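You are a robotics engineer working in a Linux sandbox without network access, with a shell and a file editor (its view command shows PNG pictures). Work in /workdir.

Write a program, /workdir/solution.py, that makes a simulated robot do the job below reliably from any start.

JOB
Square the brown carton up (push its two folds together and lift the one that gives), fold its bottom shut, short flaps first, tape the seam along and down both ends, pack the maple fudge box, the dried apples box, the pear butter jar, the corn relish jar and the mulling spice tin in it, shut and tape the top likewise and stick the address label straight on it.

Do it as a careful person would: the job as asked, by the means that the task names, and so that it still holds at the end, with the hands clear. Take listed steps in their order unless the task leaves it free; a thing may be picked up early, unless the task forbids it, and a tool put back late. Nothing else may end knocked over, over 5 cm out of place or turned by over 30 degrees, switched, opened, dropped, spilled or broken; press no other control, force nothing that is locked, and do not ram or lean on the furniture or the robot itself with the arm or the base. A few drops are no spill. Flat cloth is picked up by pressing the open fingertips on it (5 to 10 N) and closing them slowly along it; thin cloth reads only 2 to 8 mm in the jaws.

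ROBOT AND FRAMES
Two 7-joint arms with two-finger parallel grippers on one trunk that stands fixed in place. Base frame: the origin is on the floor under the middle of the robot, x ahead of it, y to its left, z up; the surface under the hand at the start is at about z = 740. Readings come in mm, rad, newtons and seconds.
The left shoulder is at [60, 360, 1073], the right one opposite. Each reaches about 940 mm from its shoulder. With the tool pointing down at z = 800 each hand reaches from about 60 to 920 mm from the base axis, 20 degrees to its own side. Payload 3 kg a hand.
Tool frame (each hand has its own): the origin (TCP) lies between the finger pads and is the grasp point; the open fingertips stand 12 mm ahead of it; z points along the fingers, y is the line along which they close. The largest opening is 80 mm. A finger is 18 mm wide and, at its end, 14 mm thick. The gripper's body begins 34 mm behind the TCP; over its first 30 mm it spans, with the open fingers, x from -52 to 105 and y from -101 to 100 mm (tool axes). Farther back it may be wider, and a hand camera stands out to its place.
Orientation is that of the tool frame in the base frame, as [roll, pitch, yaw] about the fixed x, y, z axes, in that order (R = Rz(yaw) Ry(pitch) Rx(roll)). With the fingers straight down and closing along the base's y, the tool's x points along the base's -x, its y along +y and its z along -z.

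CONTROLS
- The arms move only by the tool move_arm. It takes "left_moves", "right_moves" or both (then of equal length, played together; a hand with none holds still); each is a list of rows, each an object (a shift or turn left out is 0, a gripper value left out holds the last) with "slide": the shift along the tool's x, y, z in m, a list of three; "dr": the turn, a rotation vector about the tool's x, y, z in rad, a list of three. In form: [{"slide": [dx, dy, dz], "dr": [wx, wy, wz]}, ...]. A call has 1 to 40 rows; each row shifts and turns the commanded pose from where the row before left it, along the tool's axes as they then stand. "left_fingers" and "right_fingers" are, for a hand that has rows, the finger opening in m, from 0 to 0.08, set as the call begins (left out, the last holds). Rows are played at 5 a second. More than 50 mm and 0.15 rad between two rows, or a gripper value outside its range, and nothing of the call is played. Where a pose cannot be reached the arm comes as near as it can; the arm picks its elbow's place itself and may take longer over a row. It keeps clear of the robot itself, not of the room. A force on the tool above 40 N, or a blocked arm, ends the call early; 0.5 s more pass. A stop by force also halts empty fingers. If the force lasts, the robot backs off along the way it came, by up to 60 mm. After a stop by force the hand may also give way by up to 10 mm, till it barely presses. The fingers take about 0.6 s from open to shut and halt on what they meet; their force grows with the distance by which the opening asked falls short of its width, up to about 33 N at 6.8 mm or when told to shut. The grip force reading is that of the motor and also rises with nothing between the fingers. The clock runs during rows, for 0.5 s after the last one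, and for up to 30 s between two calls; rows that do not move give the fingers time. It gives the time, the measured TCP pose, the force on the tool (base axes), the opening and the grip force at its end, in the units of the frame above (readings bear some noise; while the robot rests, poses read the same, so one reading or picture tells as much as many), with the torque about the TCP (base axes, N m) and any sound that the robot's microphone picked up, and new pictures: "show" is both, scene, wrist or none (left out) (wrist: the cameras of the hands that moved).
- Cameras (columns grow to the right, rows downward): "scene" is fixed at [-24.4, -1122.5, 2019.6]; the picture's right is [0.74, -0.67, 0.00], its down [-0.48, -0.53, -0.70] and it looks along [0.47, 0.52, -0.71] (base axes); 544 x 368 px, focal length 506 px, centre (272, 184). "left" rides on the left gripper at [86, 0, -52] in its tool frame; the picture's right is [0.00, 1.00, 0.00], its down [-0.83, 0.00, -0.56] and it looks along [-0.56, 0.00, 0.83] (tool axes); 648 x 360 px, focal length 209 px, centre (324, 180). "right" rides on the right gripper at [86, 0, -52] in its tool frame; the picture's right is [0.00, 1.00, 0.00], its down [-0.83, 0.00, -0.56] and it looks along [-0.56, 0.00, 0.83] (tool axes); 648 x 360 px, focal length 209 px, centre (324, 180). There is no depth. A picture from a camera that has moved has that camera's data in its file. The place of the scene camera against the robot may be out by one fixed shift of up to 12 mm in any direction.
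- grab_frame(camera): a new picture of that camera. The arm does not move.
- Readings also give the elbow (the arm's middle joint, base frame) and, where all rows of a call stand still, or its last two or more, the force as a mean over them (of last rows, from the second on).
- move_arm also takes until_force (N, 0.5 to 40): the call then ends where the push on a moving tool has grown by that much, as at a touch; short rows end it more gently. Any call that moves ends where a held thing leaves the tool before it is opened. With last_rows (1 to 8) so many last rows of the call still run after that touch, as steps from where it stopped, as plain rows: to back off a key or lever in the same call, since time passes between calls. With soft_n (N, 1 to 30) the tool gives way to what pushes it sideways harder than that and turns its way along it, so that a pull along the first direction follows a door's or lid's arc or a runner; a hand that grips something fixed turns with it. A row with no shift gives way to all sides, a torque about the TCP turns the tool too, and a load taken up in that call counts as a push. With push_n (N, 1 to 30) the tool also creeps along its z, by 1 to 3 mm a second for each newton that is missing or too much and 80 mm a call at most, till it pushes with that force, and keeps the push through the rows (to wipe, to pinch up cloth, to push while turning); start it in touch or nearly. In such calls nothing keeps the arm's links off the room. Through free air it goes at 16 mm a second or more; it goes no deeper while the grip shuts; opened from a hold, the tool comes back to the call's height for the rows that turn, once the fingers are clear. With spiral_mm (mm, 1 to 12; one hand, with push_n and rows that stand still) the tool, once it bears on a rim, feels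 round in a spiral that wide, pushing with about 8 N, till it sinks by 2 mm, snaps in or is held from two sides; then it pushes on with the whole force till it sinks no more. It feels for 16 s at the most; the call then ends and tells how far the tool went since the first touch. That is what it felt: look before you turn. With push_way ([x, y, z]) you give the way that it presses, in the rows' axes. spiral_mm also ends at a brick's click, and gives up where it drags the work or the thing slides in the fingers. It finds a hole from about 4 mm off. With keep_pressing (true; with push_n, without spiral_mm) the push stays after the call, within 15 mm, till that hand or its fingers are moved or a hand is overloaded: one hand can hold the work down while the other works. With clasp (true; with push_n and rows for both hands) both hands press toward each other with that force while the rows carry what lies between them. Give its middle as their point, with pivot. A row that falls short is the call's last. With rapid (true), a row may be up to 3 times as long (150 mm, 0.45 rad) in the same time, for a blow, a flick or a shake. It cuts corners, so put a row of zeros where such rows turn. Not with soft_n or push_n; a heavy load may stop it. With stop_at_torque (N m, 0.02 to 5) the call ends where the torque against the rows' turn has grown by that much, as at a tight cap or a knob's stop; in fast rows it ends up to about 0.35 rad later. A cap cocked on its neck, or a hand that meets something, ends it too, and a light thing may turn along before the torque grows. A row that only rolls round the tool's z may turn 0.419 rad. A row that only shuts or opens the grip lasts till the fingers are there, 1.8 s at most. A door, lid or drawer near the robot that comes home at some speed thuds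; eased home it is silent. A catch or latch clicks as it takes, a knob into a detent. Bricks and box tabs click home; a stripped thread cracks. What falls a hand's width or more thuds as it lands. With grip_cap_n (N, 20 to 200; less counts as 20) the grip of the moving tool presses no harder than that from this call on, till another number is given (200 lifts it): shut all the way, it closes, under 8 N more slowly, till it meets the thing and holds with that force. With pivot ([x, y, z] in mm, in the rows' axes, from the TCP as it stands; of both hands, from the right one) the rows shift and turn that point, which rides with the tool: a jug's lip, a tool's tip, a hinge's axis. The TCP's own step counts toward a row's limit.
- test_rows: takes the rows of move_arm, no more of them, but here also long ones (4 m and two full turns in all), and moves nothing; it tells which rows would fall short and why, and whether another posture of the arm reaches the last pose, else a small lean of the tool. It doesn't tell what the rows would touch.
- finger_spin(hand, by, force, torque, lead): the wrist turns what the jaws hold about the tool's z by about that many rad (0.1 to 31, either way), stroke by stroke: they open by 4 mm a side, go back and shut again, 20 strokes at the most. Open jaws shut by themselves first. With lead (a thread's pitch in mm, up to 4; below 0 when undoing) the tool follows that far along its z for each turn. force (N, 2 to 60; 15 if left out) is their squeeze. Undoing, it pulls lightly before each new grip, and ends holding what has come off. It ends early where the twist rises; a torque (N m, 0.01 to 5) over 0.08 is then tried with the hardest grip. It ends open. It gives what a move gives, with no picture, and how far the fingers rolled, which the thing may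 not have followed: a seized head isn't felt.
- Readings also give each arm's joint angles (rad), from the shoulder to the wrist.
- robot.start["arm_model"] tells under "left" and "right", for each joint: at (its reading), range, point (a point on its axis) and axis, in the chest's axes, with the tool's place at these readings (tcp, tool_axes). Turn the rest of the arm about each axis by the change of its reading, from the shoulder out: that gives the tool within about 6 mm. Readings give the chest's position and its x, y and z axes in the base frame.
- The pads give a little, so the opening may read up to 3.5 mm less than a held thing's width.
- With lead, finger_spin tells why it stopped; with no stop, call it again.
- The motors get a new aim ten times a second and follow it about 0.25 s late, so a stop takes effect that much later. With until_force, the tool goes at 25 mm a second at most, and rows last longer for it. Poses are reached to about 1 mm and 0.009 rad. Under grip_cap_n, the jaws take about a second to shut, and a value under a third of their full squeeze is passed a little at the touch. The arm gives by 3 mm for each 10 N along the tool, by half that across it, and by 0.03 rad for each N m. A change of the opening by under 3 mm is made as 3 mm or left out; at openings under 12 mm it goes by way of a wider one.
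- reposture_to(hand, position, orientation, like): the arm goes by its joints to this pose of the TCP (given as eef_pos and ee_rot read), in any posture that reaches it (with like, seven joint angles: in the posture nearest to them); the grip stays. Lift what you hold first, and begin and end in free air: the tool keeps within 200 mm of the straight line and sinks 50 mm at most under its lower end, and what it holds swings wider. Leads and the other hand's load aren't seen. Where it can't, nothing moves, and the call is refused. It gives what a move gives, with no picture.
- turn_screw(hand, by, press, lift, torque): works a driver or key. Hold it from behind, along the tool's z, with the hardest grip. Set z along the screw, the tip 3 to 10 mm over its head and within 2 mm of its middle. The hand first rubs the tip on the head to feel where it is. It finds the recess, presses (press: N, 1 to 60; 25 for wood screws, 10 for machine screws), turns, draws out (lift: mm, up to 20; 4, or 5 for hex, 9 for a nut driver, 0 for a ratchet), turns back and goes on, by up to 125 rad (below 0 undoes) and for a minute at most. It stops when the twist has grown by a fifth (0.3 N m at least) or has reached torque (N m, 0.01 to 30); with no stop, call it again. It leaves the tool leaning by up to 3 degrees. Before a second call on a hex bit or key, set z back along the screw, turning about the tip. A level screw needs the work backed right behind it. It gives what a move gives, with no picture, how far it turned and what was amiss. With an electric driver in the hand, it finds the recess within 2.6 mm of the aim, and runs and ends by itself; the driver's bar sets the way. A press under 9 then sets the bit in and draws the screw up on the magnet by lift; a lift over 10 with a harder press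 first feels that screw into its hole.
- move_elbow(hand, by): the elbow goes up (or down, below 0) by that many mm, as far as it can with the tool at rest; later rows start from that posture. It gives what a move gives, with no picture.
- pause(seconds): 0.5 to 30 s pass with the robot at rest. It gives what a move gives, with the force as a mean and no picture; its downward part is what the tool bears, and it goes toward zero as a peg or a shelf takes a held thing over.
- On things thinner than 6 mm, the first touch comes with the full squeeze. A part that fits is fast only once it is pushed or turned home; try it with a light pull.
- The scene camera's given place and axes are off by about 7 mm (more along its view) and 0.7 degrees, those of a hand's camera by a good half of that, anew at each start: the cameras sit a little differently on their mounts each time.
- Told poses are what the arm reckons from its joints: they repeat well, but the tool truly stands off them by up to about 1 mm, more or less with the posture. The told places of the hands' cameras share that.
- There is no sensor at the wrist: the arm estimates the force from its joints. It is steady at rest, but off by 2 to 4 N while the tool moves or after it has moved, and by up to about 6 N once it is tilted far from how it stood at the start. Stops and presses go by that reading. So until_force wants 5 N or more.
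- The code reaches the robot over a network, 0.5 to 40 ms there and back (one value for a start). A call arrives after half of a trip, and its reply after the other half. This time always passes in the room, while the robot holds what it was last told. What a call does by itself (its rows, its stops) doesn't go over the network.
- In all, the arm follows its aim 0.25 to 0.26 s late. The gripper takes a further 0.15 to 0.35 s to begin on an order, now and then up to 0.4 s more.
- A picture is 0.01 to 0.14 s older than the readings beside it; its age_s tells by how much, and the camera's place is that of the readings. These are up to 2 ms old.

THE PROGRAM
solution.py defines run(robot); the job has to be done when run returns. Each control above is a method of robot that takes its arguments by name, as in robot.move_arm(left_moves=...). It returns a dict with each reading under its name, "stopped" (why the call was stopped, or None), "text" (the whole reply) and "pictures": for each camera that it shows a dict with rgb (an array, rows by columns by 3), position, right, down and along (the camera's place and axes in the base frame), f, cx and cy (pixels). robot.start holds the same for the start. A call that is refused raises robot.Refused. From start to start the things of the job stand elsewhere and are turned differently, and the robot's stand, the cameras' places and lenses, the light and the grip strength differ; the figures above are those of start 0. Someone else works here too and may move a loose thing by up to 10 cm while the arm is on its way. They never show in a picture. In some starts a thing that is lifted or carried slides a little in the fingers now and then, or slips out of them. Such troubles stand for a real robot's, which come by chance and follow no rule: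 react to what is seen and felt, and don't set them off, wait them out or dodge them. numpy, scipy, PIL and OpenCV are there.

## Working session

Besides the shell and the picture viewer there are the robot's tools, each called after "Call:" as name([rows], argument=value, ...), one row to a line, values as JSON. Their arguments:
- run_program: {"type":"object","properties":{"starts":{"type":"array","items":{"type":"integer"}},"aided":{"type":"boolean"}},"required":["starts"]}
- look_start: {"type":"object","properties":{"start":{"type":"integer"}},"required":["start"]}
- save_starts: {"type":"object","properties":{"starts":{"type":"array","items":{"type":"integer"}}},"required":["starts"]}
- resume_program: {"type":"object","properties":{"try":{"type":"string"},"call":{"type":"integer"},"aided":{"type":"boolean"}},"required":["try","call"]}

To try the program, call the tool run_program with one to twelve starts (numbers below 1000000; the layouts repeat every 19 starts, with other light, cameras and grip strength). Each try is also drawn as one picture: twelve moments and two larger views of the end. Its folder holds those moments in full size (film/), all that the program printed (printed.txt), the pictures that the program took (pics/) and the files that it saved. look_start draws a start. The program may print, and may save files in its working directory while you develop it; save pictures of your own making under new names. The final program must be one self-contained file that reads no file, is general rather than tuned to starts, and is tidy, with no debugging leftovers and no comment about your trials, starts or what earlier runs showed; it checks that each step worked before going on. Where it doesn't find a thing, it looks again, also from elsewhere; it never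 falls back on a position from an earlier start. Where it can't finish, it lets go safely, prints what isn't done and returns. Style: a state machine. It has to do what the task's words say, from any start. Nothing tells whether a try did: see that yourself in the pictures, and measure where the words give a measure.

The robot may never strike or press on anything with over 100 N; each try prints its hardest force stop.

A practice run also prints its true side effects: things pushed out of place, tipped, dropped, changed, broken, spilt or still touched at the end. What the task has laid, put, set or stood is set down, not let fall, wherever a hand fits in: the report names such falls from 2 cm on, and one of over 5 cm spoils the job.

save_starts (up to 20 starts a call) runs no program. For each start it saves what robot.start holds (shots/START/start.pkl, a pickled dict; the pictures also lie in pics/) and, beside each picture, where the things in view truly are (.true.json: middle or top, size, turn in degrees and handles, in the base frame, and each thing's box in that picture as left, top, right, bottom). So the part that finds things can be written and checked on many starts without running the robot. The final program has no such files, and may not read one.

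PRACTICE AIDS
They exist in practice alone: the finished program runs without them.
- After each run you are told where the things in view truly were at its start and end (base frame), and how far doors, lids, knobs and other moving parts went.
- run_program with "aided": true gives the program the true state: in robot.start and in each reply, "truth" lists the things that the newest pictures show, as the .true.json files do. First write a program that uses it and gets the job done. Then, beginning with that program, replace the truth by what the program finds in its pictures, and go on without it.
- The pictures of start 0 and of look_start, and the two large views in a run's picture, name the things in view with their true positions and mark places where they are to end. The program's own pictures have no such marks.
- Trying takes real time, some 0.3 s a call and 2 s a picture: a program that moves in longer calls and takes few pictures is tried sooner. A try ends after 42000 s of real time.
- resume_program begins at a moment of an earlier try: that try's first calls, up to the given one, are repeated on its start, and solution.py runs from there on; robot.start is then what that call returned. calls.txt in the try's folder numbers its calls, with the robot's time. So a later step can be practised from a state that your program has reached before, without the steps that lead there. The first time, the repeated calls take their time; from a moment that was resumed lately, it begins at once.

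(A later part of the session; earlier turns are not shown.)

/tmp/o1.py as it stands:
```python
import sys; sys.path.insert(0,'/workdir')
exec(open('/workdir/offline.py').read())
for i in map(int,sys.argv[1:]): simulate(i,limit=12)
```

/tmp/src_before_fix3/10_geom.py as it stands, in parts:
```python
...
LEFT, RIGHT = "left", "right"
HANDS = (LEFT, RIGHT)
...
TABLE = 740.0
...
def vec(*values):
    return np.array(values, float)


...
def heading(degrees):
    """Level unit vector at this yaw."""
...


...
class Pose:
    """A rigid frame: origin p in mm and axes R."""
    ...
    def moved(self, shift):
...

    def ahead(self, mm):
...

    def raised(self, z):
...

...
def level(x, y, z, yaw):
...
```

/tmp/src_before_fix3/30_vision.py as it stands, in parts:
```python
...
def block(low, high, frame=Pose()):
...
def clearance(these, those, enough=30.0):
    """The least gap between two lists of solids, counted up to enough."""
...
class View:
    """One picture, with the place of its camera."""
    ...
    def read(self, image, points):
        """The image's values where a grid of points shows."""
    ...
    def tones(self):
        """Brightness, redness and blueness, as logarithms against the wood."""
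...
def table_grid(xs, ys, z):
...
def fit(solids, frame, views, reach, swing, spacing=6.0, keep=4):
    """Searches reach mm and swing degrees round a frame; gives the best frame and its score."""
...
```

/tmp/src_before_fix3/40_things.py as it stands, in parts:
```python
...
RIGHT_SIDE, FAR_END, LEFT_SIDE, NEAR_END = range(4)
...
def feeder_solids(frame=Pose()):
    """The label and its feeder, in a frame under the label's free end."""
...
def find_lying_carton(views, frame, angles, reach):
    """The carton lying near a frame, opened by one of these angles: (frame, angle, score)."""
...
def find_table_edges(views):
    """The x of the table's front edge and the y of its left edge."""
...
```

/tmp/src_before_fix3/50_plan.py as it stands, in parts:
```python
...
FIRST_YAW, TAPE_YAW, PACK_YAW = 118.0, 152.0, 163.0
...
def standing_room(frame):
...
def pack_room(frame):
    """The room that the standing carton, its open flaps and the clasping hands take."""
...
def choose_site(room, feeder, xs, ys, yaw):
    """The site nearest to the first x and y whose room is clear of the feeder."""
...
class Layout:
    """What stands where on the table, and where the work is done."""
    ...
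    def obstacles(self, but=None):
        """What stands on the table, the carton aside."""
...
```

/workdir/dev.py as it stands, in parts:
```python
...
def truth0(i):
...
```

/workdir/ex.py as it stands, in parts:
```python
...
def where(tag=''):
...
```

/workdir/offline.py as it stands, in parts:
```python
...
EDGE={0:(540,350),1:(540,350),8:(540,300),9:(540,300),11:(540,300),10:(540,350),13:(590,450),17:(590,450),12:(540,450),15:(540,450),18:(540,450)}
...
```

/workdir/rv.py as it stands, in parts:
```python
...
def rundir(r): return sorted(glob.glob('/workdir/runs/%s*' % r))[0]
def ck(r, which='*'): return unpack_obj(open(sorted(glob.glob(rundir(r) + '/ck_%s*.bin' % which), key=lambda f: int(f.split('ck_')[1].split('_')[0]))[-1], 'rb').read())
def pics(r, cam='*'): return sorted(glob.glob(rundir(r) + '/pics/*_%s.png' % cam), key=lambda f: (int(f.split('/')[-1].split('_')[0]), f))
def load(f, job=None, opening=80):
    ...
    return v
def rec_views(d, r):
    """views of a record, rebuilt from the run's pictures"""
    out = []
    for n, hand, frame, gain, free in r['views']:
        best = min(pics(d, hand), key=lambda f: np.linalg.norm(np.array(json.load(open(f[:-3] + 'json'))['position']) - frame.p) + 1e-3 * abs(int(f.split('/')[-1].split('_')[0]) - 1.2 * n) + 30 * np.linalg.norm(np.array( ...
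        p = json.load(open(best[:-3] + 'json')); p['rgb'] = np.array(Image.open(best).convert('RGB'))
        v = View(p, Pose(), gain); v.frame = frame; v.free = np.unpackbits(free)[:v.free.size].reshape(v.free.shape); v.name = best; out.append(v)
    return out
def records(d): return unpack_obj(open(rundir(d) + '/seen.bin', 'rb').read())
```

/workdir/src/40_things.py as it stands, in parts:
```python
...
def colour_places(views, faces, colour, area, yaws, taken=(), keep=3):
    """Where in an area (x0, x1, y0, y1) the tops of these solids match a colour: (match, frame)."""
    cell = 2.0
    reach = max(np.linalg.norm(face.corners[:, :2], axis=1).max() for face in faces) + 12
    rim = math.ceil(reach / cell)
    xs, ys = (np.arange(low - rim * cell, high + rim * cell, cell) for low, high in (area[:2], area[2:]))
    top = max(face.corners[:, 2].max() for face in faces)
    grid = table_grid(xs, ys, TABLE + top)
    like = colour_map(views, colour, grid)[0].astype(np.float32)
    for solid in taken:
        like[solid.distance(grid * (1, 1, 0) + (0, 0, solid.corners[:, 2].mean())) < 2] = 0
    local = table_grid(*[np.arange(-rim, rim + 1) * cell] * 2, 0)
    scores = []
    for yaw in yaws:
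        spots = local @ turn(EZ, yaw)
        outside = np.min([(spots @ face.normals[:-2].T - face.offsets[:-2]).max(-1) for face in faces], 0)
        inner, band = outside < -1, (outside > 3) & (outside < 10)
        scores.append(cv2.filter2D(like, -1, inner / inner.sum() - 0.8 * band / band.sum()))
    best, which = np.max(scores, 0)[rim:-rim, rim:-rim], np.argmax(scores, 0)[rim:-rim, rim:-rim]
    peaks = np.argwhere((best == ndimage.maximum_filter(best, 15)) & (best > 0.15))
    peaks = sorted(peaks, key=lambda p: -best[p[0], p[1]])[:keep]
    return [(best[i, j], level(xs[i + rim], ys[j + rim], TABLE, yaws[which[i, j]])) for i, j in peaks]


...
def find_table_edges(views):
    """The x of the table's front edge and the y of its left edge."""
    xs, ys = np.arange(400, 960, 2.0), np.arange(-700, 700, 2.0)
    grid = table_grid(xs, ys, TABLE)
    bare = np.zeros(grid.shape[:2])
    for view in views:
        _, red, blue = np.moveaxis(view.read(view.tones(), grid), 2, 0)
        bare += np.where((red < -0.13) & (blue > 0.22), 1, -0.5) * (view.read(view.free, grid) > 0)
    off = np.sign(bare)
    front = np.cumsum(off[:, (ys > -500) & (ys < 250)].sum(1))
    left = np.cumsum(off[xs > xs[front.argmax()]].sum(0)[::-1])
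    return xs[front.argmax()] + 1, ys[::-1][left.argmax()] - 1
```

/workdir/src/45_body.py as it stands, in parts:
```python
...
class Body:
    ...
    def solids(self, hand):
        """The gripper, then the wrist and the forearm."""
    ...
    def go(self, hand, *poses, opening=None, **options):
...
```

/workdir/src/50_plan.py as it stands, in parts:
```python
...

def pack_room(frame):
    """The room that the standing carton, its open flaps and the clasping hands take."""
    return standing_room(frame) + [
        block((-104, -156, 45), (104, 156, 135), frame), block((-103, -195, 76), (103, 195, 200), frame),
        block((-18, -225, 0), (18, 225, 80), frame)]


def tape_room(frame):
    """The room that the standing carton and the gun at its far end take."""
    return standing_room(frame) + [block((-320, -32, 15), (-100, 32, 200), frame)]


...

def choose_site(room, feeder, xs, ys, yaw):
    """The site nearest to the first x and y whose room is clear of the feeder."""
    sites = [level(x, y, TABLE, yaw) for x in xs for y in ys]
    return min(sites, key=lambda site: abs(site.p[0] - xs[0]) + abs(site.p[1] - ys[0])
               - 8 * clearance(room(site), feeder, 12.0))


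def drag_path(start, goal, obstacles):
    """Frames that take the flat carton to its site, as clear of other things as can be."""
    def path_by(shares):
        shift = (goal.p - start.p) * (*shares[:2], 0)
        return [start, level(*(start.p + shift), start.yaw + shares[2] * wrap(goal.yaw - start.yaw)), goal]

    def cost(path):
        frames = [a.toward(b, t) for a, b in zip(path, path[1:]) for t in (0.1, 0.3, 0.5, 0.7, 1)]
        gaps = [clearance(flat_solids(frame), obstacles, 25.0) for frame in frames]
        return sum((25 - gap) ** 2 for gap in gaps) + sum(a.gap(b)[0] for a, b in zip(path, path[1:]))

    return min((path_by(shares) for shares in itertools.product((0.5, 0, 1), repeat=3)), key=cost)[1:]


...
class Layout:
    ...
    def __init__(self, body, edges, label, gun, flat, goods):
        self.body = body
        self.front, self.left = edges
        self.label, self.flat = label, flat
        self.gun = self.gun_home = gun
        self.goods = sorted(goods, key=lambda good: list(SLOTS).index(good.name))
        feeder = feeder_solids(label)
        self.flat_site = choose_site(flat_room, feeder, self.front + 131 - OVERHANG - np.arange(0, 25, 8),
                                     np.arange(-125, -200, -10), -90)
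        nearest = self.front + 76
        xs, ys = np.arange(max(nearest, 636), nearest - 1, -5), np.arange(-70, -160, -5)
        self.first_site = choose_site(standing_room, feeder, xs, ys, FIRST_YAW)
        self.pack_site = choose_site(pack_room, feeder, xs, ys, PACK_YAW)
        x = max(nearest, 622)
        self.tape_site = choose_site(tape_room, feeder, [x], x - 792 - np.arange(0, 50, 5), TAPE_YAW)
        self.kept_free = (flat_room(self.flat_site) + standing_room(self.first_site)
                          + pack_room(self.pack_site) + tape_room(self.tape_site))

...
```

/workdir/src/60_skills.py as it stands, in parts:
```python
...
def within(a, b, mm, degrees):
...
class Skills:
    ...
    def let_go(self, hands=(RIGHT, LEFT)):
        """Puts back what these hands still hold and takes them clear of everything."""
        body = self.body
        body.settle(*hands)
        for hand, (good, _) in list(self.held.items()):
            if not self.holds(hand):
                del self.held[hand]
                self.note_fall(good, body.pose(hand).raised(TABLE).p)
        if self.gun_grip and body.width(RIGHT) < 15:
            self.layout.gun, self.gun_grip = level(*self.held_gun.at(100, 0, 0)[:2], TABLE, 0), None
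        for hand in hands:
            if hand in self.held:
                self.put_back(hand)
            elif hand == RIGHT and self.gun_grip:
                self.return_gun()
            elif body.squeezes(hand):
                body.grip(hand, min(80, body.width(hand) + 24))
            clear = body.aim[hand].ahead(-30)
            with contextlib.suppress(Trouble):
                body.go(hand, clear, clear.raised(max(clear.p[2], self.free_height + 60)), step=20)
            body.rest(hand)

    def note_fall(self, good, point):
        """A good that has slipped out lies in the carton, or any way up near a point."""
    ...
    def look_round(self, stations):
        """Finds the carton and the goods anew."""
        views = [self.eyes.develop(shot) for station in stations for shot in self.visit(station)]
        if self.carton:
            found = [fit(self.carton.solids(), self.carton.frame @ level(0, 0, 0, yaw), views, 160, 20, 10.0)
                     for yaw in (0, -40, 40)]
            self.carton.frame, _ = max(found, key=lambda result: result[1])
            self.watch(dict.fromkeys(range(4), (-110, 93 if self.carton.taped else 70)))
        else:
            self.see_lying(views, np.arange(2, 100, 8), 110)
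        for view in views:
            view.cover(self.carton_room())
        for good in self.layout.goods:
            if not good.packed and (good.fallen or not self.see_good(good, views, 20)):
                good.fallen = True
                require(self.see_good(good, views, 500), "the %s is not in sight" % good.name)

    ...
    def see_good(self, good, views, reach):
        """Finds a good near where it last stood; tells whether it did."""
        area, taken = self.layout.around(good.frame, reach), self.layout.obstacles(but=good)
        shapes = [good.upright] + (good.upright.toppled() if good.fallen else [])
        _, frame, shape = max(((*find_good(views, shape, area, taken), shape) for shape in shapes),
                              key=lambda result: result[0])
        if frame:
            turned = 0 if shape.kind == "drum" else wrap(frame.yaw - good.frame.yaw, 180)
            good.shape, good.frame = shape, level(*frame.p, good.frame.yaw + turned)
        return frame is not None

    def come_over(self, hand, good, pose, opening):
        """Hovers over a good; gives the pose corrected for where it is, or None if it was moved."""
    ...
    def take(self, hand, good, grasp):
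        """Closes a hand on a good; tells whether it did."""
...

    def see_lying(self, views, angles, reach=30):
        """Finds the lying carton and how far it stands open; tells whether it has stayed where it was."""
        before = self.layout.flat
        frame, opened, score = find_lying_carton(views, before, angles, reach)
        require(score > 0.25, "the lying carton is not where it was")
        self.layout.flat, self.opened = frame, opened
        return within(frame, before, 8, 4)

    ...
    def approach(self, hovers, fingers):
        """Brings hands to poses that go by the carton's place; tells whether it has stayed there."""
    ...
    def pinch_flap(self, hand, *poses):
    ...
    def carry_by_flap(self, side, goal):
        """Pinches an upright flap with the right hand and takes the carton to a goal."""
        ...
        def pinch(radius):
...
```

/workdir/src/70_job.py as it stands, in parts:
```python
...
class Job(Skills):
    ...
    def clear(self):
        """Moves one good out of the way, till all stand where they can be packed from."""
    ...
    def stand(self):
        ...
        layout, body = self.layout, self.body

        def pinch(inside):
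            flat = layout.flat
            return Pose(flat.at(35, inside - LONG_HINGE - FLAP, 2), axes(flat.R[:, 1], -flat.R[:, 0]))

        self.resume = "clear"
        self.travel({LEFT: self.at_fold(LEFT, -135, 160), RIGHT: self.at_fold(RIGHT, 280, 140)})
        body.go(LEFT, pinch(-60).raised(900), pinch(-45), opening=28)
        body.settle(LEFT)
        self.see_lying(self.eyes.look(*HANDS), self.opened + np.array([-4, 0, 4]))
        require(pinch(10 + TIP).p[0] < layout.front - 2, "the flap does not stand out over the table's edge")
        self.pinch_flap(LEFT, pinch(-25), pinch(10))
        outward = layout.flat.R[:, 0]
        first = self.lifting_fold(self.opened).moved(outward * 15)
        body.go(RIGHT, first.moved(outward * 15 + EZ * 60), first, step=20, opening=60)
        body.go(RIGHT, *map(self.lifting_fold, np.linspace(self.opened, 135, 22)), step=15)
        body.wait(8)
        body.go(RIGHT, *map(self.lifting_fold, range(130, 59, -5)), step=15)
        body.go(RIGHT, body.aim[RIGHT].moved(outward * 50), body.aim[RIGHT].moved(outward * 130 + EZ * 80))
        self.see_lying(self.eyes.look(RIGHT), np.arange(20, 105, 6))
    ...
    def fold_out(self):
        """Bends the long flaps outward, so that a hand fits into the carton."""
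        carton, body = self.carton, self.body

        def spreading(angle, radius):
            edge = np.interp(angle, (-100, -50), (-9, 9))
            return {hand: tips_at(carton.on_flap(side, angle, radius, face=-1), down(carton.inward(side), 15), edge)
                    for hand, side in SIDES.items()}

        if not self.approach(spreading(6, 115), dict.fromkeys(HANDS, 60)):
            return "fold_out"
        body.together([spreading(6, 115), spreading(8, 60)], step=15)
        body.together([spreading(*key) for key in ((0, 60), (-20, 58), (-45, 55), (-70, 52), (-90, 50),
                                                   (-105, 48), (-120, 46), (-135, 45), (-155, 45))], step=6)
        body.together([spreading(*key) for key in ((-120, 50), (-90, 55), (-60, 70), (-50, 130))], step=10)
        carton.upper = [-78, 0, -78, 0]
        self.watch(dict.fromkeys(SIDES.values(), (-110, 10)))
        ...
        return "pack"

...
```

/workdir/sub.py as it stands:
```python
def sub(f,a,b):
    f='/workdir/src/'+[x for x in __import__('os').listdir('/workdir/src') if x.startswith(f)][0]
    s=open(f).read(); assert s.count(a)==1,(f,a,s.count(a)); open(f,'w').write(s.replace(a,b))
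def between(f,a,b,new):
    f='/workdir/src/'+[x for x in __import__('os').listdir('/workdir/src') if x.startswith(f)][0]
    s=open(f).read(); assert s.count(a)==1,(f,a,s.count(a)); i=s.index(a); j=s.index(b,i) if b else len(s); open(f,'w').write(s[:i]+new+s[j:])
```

```bash
cd /workdir && python3 - <<'E'
s=open('rv.py').read()
i=s.index('def rec_views'); j=s.index('def records')
s=s[:i]+'''def pic_map(d):
    calls=[int(l.split()[0]) for l in open(rundir(d)+'/calls.txt') if 'grab_frame' in l]
    fs=[f for f in pics(d) if 'scene' not in f and not f.split('/')[-1].startswith('000')]
    return dict(zip(calls[::-1],fs[::-1]))
def rec_views(d, r):
    """views of a record, rebuilt from the run's pictures"""
    out = []; M = pic_map(d)
    for n, hand, frame, gain, free in r['views']:
        best = M[n]; assert hand in best
        p = json.load(open(best[:-3] + 'json')); p['rgb'] = np.array(Image.open(best).convert('RGB'))
        v = View(p, Pose(), gain); v.frame = frame; v.hand = hand; v.free = np.unpackbits(free)[:v.free.size].reshape(v.free.shape); v.name = best; out.append(v)
    return out
'''+s[j:]
open('rv.py','w').write(s)
E
cat > /tmp/t5.py <<'E'
from rv import *
# tones of the goods' tops by start and camera, in the close views
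runs=['092_start51','100_start38','100_start46','104_start43','104_start60','104_start64','104_start68','104_start69','104_start71','092_start39']
for d in runs:
    job=ck(d,'*_clear'); acc=collections.defaultdict(list); seen=set()
    for r in records(d):
        if r['kind']!='see_good': continue
        g=r['args'][0]; t=r['truth'].get(g.name)
        if not t or t['tilt']>5 or len(r['views'])>1: continue
        for v in rec_views(d,r):
            if v.hand!='left': continue
            f=level(*t['centre'][:2],TABLE+g.upright.height,t['yaw'])
            grid=f@table_grid(np.arange(-16,17,2.),np.arange(-16,17,2.),0)
            ok=v.read(v.free,grid)>0
            if ok.mean()>0.5: acc[g.name[:5]].append(np.median(v.read(v.tones(),grid)[ok],0))
    print(d)
    for k in ('maple','pear '):
        print('   ',k,' '.join(str(np.round(x*100).astype(int)).replace('  ',' ') for x in acc[k][:7]))
E
python3 /tmp/t5.py
```

```text
092_start51
    maple [-12  7 -37] [-12  7 -38] [-14  7 -41]
    pear  [-43  6 -39] [ -8 -4 -25] [ -6 -3 -27]
100_start38
    maple [ 11  4 -45] [ 14  0 -37] [ 5  1 -37]
    pear  [-11 -2 -38] [ 40 -14 -13] [ 17 -10 -25]
100_start46
    maple [ 19  3 -39] [ 14  4 -37] [ 2  8 -43]
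    pear  [-39 -4 -39] [ 37 -14 -18] [ 0 -6 -32]
104_start43
    maple [ -6  8 -41] [ 10  4 -38] [ 1  4 -41]
    pear  [-49  0 -39] [ 34 -11 -17] [-10 -3 -33]
104_start60
    maple [ -4 -2 -39] [ -9  4 -39] [ -7  1 -29] [ -8  4 -35]
    pear  [-41  4 -36] [ 15 -15 -1] [ 3 -8 -10] [ 0 -8 -10] [ 8 -8 -10]
104_start64
    maple [-18 12 -48] [-14  7 -43]
    pear  [-51  4 -40] [ -7 -4 -31]
104_start68
    maple [-17  9 -38] [-12  6 -40] [ -9  6 -39]
    pear  [-45  5 -33] [ 14 -8 -15] [-17  0 -31]
104_start69
    maple [-13  7 -35] [ -2 -1 -33] [ -8  5 -35]
    pear  [-47  6 -36] [ 11 -13 -15] [ 3 -5 -16]
104_start71
    maple [ -1 -9 -32] [ 1 -9 -22]
    pear  [ -3 -7 -34] [12 -9 21]
092_start39
    maple [ 6  2 -45] [ 3  2 -45] [ -5  4 -43] [ 8  0 -35] [ 16 -2 -36]
    pear  [-25  1 -38] [ 28 -15 -10] [ 23 -13 -17] [ 17 -13 -18]
```

```bash
cd /workdir && cat > /tmp/e.py <<'E'
from sub import *
sub('40','np.where((red < -0.13) & (blue > 0.22), 1, -0.5)','np.where((blue - red > 0.3) & (blue > 0.16), 1, -0.5)')
E
python3 /tmp/e.py; cat > /tmp/t4.py <<'E'
from rv import *
seen=set()
for d in sorted(glob.glob('/workdir/runs/*_start*'))[::-1]:
    d=d.split('/')[-1]; s=int(d.split('start')[1])
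    if s in seen: continue
    try: job=ck(d,'9_clear')
    except Exception as e: continue
    seen.add(s)
    V=[load(f,job) for h in HANDS for f in pics(d,h)[1:4]]
    if len(V)<6: continue
    print(s,s%19,find_table_edges(V),(job.layout.front,job.layout.left),end='; ')
E
python3 /tmp/t4.py | sed 's/np.float64//g; s/[()]//g'; cat > /tmp/t5.py <<'E'
from rv import *
runs=['092_start51','100_start38','100_start46','104_start43','104_start60','104_start64','104_start68','104_start69','104_start71','092_start39']
T=[];F=[];rng=np.random.default_rng(0)
for d in runs:
    for r in records(d):
        if r['kind']!='see_good': continue
        g=r['args'][0]; t=r['truth'].get(g.name)
        if not t or t['tilt']>5 or len(r['views'])>1: continue
        V=rec_views(d,r); f=level(*t['centre'][:2],TABLE,t['yaw']); sw=0 if g.upright.kind=='drum' else 6
        fr,sc=fit(g.upright.solids(),f.moved(vec(3,-2,0)),V,9,sw,keep=2); T.append((sc,np.linalg.norm(fr.p-f.p)))
        for k in range(2):
            f2=f.moved(heading(rng.uniform(0,360))*rng.uniform(25,80))
            if min(np.linalg.norm(vec(*o['centre'])[:2]-f2.p[:2]) for o in r['truth'].values())>22:
                F.append(fit(g.upright.solids(),f2,V,9,sw,keep=2)[1])
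T=np.array(T); print(); print(len(T),np.percentile(T[:,0],[0,2,10,50])*100,'err',np.percentile(T[:,1],[50,90,100]), len(F), np.percentile(F,[50,90,98,100])*100)
E
python3 /tmp/t5.py
```

```text
71 14 591.0, 399.0 577.0, 697.0; 69 12 541.0, 449.0 539.0, 697.0; 68 11 539.0, 299.0 539.0, 303.0; 64 7 541.0, 397.0 539.0, 399.0; 60 3 539.0, 399.0 539.0, 697.0; 43 5 541.0, 401.0 541.0, 401.0; 9 9 541.0, 447.0 539.0, 449.0; 46 8 541.0, 299.0 541.0, 299.0; 38 0 541.0, 349.0 541.0, 349.0; 51 13 589.0, 451.0 587.0, 697.0; 48 10 541.0, 349.0 539.0, 349.0; 44 6 541.0, 397.0 539.0, 399.0; 40 2 541.0, 399.0 541.0, 399.0; 39 1 541.0, 351.0 539.0, 351.0; 42 4 541.0, 397.0 541.0, 399.0; 13 13 589.0, 451.0 589.0, 453.0; 50 12 541.0, 447.0 541.0, 449.0; 49 11 541.0, 301.0 539.0, 303.0; 45 7 541.0, 399.0 541.0, 401.0; 41 3 541.0, 401.0 539.0, 403.0; 15 15 541.0, 449.0 539.0, 451.0; 12 12 541.0, 453.0 541.0, 457.0; Traceback (most recent call last):
  File "/tmp/t5.py", line 13, in <module>
    if min(np.linalg.norm(vec(*o['centre'])[:2]-f2.p[:2]) for o in r['truth'].values())>22:
       ~~~^^^^^^^^^^^^^^^^^^^^^^^^^^^^^^^^^^^^^^^^^^^^^^^^^^^^^^^^^^^^^^^^^^^^^^^^^^^^^
  File "/tmp/t5.py", line 13, in <genexpr>
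    if min(np.linalg.norm(vec(*o['centre'])[:2]-f2.p[:2]) for o in r['truth'].values())>22:
                               ~^^^^^^^^^^
KeyError: 'centre'
```

```bash
cd /workdir && sed -i "s/for o in r\['truth'\].values())/for o in r['truth'].values() if 'centre' in o)/" /tmp/t5.py && python3 /tmp/t5.py; sed -i 's/^EDGE=.*/EDGE={0:(540,350),1:(540,350),8:(540,300),9:(540,450),11:(540,300),10:(540,350),13:(590,450),14:(590,400),17:(590,450),12:(540,450),15:(540,450),18:(540,450)}/' offline.py; tail -n +50 offline.py; cat > /tmp/t6.py <<'E'
exec(open('/workdir/offline.py').read())
for i in range(19):
    T=truth0(i); fr=lambda n:level(*T[n]['centre'][:2],740,T[n]['yaw'])
    lab=fr('address label')@level(0,0,0,90)@Pose((-57,0,0))
    if lab.R[0,0]<0: lab=fr('address label')@level(0,0,0,-90)@Pose((-57,0,0))
    L=Layout(None,EDGE.get(i,(540,400)),lab,None,None,[]); F=feeder_solids(lab)
    print(i,L.front,'label',lab.p[:2],round(lab.yaw),*['%s %s %d cl%d |'%(n,s.p[:2],s.yaw,clearance(room(s),F,40.)) for n,s,room in (('flat',L.flat_site,flat_room),('first',L.first_site,standing_room),('pack',L.pack_site,pack_room),('tape',L.tape_site,tape_room))])
E
python3 /tmp/t6.py | sed 's/\.//g; s/  */ /g'
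```

```text
147 [25.3 50.5 55.8 67.6] err [ 1.4  2.5 12.6] 289 [26.4 37.1 47.  67.4]
        r.obst={'table':(Pose(),(L.front,-1000,700),(1200,L.left,740)),'feeder':(L.label,(0,-59,0),(141,59,75))}
        if job.state in('drag','square','stand'): del r.obst['table']
        if job.state in('label',): del r.obst['feeder']
        if job.state not in('clear','pack'):
            for g in goods:
                if not g.packed: r.obst[g.name[:3]]=(g.frame,(-g.shape.length/2,-g.shape.width/2,0),(g.shape.length/2,g.shape.width/2,g.shape.height))
        r.obst['card']=(Pose((950,-320,740),turn(EY,20)),(0,-220,0),(10,220,300))
        r.held={}
        if job.state in('hang_gun','start_tape','run_tape','stow_gun') and job.gun_grip:
            r.held[RIGHT]=job.gun_grip.inv()@np.vstack([p.wire for p in gun_solids()[1:3]])
            c=job.carton; r.obst['carton']=(c.frame,(-108,-78,0),(108,78,c.top))
        job.step()
        if job.troubles: break
    print('   t',round(r.t),'calls',r.n,'swivel',job.visits['swivel'],dict(job.troubles))
0 540 label [836 -17] -27 flat [ 637 -125] -89 cl40 | first [636 -70] 118 cl40 | pack [636 -70] 163 cl40 | tape [ 622 -170] 152 cl40 |
1 540 label [796 1] 18 flat [ 637 -125] -89 cl26 | first [636 -70] 118 cl38 | pack [626 -70] 163 cl14 | tape [ 622 -170] 152 cl40 |
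2 540 label [782 -36] -8 flat [ 629 -125] -89 cl15 | first [626 -70] 118 cl14 | pack [626 -70] 163 cl14 | tape [ 622 -170] 152 cl35 |
3 540 label [772 27] -1 flat [ 637 -135] -89 cl15 | first [636 -70] 118 cl12 | pack [616 -70] 163 cl7 | tape [ 622 -170] 152 cl40 |
4 540 label [830 26] 4 flat [ 637 -125] -89 cl40 | first [636 -70] 118 cl40 | pack [636 -70] 163 cl34 | tape [ 622 -170] 152 cl40 |
5 540 label [826 24] -20 flat [ 637 -125] -89 cl40 | first [636 -70] 118 cl40 | pack [636 -70] 163 cl40 | tape [ 622 -170] 152 cl40 |
6 540 label [752 73] -1 flat [ 629 -125] -89 cl17 | first [636 -70] 118 cl15 | pack [ 616 -155] 163 cl11 | tape [ 622 -170] 152 cl40 |
7 540 label [778 30] 0 flat [ 629 -125] -89 cl17 | first [636 -70] 118 cl19 | pack [616 -70] 163 cl9 | tape [ 622 -170] 152 cl40 |
8 540 label [805 -59] 9 flat [ 637 -125] -89 cl28 | first [636 -70] 118 cl32 | pack [636 -70] 163 cl29 | tape [ 622 -170] 152 cl40 |
9 540 label [828 120] -22 flat [ 637 -125] -89 cl40 | first [636 -70] 118 cl40 | pack [636 -70] 163 cl20 | tape [ 622 -170] 152 cl40 |
10 540 label [807 14] 14 flat [ 637 -125] -89 cl37 | first [636 -70] 118 cl40 | pack [636 -70] 163 cl12 | tape [ 622 -170] 152 cl40 |
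11 540 label [788 -68] 2 flat [ 637 -125] -89 cl17 | first [636 -70] 118 cl16 | pack [636 -70] 163 cl16 | tape [ 622 -170] 152 cl38 |
12 540 label [811 68] 30 flat [ 637 -125] -89 cl40 | first [636 -70] 118 cl40 | pack [631 -75] 163 cl12 | tape [ 622 -170] 152 cl40 |
13 590 label [845 32] 30 flat [ 687 -125] -89 cl28 | first [666 -70] 118 cl40 | pack [666 -75] 163 cl8 | tape [ 666 -126] 152 cl40 |
14 590 label [785 -9] 1 flat [ 663 -175] -89 cl13 | first [ 666 -135] 118 cl13 | pack [666 -70] 163 cl-19 | tape [ 666 -136] 152 cl14 |
15 540 label [776 79] -1 flat [ 637 -125] -89 cl32 | first [636 -70] 118 cl38 | pack [ 626 -130] 163 cl11 | tape [ 622 -170] 152 cl40 |
16 540 label [820 54] -33 flat [ 637 -125] -89 cl28 | first [636 -70] 118 cl36 | pack [636 -70] 163 cl22 | tape [ 622 -170] 152 cl40 |
17 590 label [828 80] 0 flat [ 687 -125] -89 cl36 | first [666 -70] 118 cl40 | pack [666 -75] 163 cl6 | tape [ 666 -126] 152 cl40 |
18 540 label [790 19] -15 flat [ 629 -125] -89 cl18 | first [636 -70] 118 cl18 | pack [636 -70] 163 cl15 | tape [ 622 -170] 152 cl40 |
```

```bash
cd /workdir && cat > /tmp/e.py <<'E'
from sub import *
between('50','def pack_room','def tape_room','''def pack_room(frame):
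    """The room that the standing carton, its open flaps and the clasping hands take."""
    return [block((-112, -82, 0), (112, 82, 270), frame), block((-106, -156, 45), (106, 156, 135), frame),
            block((-103, -195, 76), (103, 195, 200), frame), block((-18, -225, 0), (18, 225, 80), frame)]


''')
between('50','def choose_site','def drag_path','''def choose_site(room, feeder, xs, ys, yaws):
    """The site nearest to the first x, y and yaw whose room is clear of the feeder."""
    def cost(site):
        x, y, yaw = site
        gap = clearance(room(level(x, y, TABLE, yaw)), feeder, 12.0)
        return abs(x - xs[0]) + abs(y - ys[0]) + 3 * abs(yaw - yaws[0]) - 8 * gap

    x, y, yaw = min(itertools.product(xs, ys, yaws), key=cost)
    return level(x, y, TABLE, yaw)


''')
sub('50','np.arange(-125, -200, -10), -90)','np.arange(-125, -200, -10), [-90])')
sub('50','xs, ys, FIRST_YAW)','xs, ys, [FIRST_YAW])')
sub('50','xs, ys, PACK_YAW)','xs, ys, PACK_YAW + np.arange(0, 16, 3))')
sub('50','5), TAPE_YAW)','5), [TAPE_YAW])')
sub('50','''standing_room(self.first_site)
                          + pack_room''','''standing_room(self.first_site)
                          + standing_room(self.pack_site) + pack_room''')
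sub('60','''                              key=lambda result: result[0])
        if frame:
''','''                              key=lambda result: result[0])
        if frame is None:
            shape = good.shape
            frame, score = fit(shape.solids(), good.frame, views, 9, 0 if shape.kind == "drum" else 6, keep=2)
            frame = frame if score > 0.5 else None
        if frame:
''')
sub('60','''        """Finds a good near where it last stood; tells whether it did."""''','''        """Finds a good near where it last stood, by its edges if glare hides its colour; tells whether it did."""''')
sub('70','''        body.go(LEFT, pinch(-60).raised(900), pinch(-45), opening=28)''','''        body.go(LEFT, pinch(-55).raised(900), pinch(-30), opening=28)''')
sub('70','self.pinch_flap(LEFT, pinch(-25), pinch(10))','self.pinch_flap(LEFT, pinch(-24), pinch(10))')
sub('60','''            clear = body.aim[hand].ahead(-30)
            with contextlib.suppress(Trouble):
                body.go(hand, clear, clear.raised(max(clear.p[2], self.free_height + 60)), step=20)
''','''            with contextlib.suppress(Trouble):
                body.go(hand, body.aim[hand].ahead(-30), step=20)
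            with contextlib.suppress(Trouble):
                body.go(hand, body.aim[hand].raised(max(body.aim[hand].p[2], self.free_height + 60)), step=20)
''')
sub('60','''            self.see_lying(views, np.arange(2, 100, 8), 110)
''','''            self.see_lying(views, np.arange(2, 100, 12), 110, (0, -28, 28))
''')
sub('60','''    def see_lying(self, views, angles, reach=30):''','''    def see_lying(self, views, angles, reach=30, yaws=(0,)):''')
sub('60','''        frame, opened, score = find_lying_carton(views, before, angles, reach)
''','''        for yaw in yaws:
            frame, opened, score = find_lying_carton(views, before @ level(0, 0, 0, yaw), angles, reach)
            if score > 0.32:
                break
''')
sub('70','''        if not self.approach(spreading(6, 115), dict.fromkeys(HANDS, 60)):''','''        site, room = self.layout.pack_site, clearance(pack_room(carton.frame), self.layout.obstacles())
        if not within(carton.frame, site, *((25, 8) if room > 2 else (6, 2))):
            self.carry_by_flap(RIGHT_SIDE, site)
            return "fold_out"
        if not self.approach(spreading(6, 115), dict.fromkeys(HANDS, 60)):''')
E
python3 /tmp/e.py; python3 /tmp/t6.py | sed 's/\.//g; s/  */ /g; s/label.*| pack/pack/; s/| tape.*//' | tr '\n' ';'; grep -h "see_lying" runs/10[04]*/log.txt | grep -v " 5[0-9]\.[0-9]s" | sed 's/.*op\([0-9]*\).*sc\([0-9.]*\).*/\2/' | sort -n | awk '{a[NR]=$1}END{print NR,a[1],a[2],a[3],a[int(NR/10)],a[int(NR/2)]}'
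```

```text
0 540 pack [636 -70] 163 cl40 ;1 540 pack [626 -70] 163 cl13 ;2 540 pack [636 -70] 163 cl14 ;3 540 pack [626 -70] 169 cl12 ;4 540 pack [636 -70] 163 cl34 ;5 540 pack [636 -70] 163 cl40 ;6 540 pack [626 -70] 178 cl14 ;7 540 pack [631 -70] 169 cl11 ;8 540 pack [636 -70] 163 cl29 ;9 540 pack [636 -70] 163 cl20 ;10 540 pack [636 -70] 163 cl12 ;11 540 pack [636 -70] 163 cl19 ;12 540 pack [631 -75] 163 cl12 ;13 590 pack [666 -70] 166 cl16 ;14 590 pack [666 -70] 178 cl3 ;15 540 pack [616 -70] 166 cl11 ;16 540 pack [636 -70] 163 cl22 ;17 590 pack [666 -70] 166 cl13 ;18 540 pack [636 -70] 163 cl10 ;69 0.29 0.30 0.32 0.33 0.42
```

```bash
cd /workdir && cat > /tmp/e.py <<'E'
from sub import *
sub('50','''        self.pack_site = choose_site(pack_room, feeder, xs, ys,''','''        xs = np.arange(xs[0], max(nearest - 13, 615), -4)
        self.pack_site = choose_site(pack_room, feeder, xs, ys,''')
E
python3 /tmp/e.py; python3 /tmp/t6.py | sed 's/\.//g; s/  */ /g; s/label.*| pack/pack/; s/| tape.*//' | grep -E "^(3|6|7|13|14|15|17) " | tr '\n' ';'; (python3 /tmp/o1.py 14 6 > /tmp/o_a.txt 2>&1 &  python3 /tmp/o1.py 7 17 > /tmp/o_b.txt 2>&1; wait); cat /tmp/o_a.txt /tmp/o_b.txt | cut -c1-170
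```

```text
3 540 pack [616 -70] 166 cl13 ;6 540 pack [620 -70] 175 cl12 ;7 540 pack [632 -70] 169 cl10 ;13 590 pack [658 -70] 163 cl14 ;14 590 pack [654 -70] 175 cl11 ;15 540 pack [616 -70] 166 cl11 ;17 590 pack [658 -70] 163 cl12 ;LAYOUT 14 [ 666. -135.] [654. -70.] [ 666. -136.]
  16 clear L[31 64 2 65 -10 43 38]  Lblack-feeder:9
  17 clear L[31 64 2 65 -10 43 38]  Lblack-feeder:9
  61 stand L[40 57 12 38 -7 87 -21] UNREACH L5..L5/6 
  62 stand L[42 61 10 36 -9 84 -16] UNREACH L0..L6/9 
  64 stand L[42 61 10 36 -9 84 -16] UNREACH L0..L1/2 
  65 bottom_short L[17 35 14 71 -8 75 -72] R[4 3 1 116 0 60 -71] UNREACH L0..L1/12 
  87 long_flaps L[39 30 1 106 -21 18 30]  Rbody1-Lfing:9 Lfing-Rbody1:9
  88 long_flaps R[-7 23 -1 130 108 80 -154]  Rbody2-Lbody1:6 Lbody1-Rbody2:8
check flaps: the left hand is not on the flaps
   t 210 calls 96 swivel 0 {'check_flaps': 1}
LAYOUT 6 [636. -70.] [620. -70.] [ 622. -170.]
  16 clear L[22 52 4 88 -11 31 23]  Lbody1-feeder:6
  17 clear L[22 52 4 88 -11 31 23]  Lbody1-feeder:6
  18 clear L[21 49 5 89 -11 33 23]  Lbody1-feeder:6
  27 clear R[17 61 8 73 5 34 9]  Rfing-feeder:0
  28 clear R[17 61 8 73 5 34 9]  Rbody1-feeder:0
  29 clear R[17 58 8 74 5 35 9]  Rbody1-feeder:5 Rfing-feeder:7
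  109 long_flaps L[43 29 2 107 -26 19 39]  Rbody1-Lfing:9 Lfing-Rbody1:9
  110 long_flaps R[-3 19 -10 137 105 86 -156]  Rbody2-Lbody1:6 Lbody1-Rbody2:8
check flaps: the left hand is not on the flaps
   t 254 calls 118 swivel 0 {'check_flaps': 1}
LAYOUT 7 [636. -70.] [632. -70.] [ 622. -170.]
  19 clear L[-13 52 26 88 -28 46 -83]  Lfing-feeder:-2
  109 long_flaps L[43 29 2 107 -26 19 39]  Rbody1-Lfing:9 Lfing-Rbody1:9
  110 long_flaps R[-3 19 -10 137 105 86 -156]  Rbody2-Lbody1:6 Lbody1-Rbody2:8
check flaps: the left hand is not on the flaps
   t 256 calls 118 swivel 0 {'check_flaps': 1}
LAYOUT 17 [666. -70.] [658. -70.] [ 666. -126.]
  7 clear L[1 58 22 87 -19 18 -48]  Lbody1-feeder:1 Lfing-feeder:2
  8 clear L[1 58 22 87 -19 18 -48]  Lbody1-feeder:1
  9 clear L[0 55 23 88 -19 19 -48]  Lbody1-feeder:7 Lfing-feeder:10
  27 clear R[18 82 10 39 -11 27 -23]  Rfing-feeder:3
  28 clear R[18 82 10 39 -11 27 -23]  Rbody1-feeder:5
  29 clear R[17 77 10 45 -12 26 -23]  Rbody1-feeder:5 Rfing-feeder:8
  30 clear R[51 51 -23 98 -4 10 44]  Rfing-feeder:5
  43 clear L[-4 51 22 90 -25 43 -79]  Lbody1-feeder:5
  44 clear L[-4 51 22 90 -25 43 -79]  Lbody1-feeder:5
  45 clear L[-6 45 24 92 -22 48 -80]  Lbody1-feeder:11
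  100 long_flaps L[39 29 1 108 -20 17 29]  Rbody1-Lfing:9 Lfing-Rbody1:9
  101 long_flaps R[-8 23 2 130 109 79 -155]  Rbody2-Lbody1:6 Lbody1-Rbody2:8
check flaps: the left hand is not on the flaps
   t 233 calls 109 swivel 0 {'check_flaps': 1}
```

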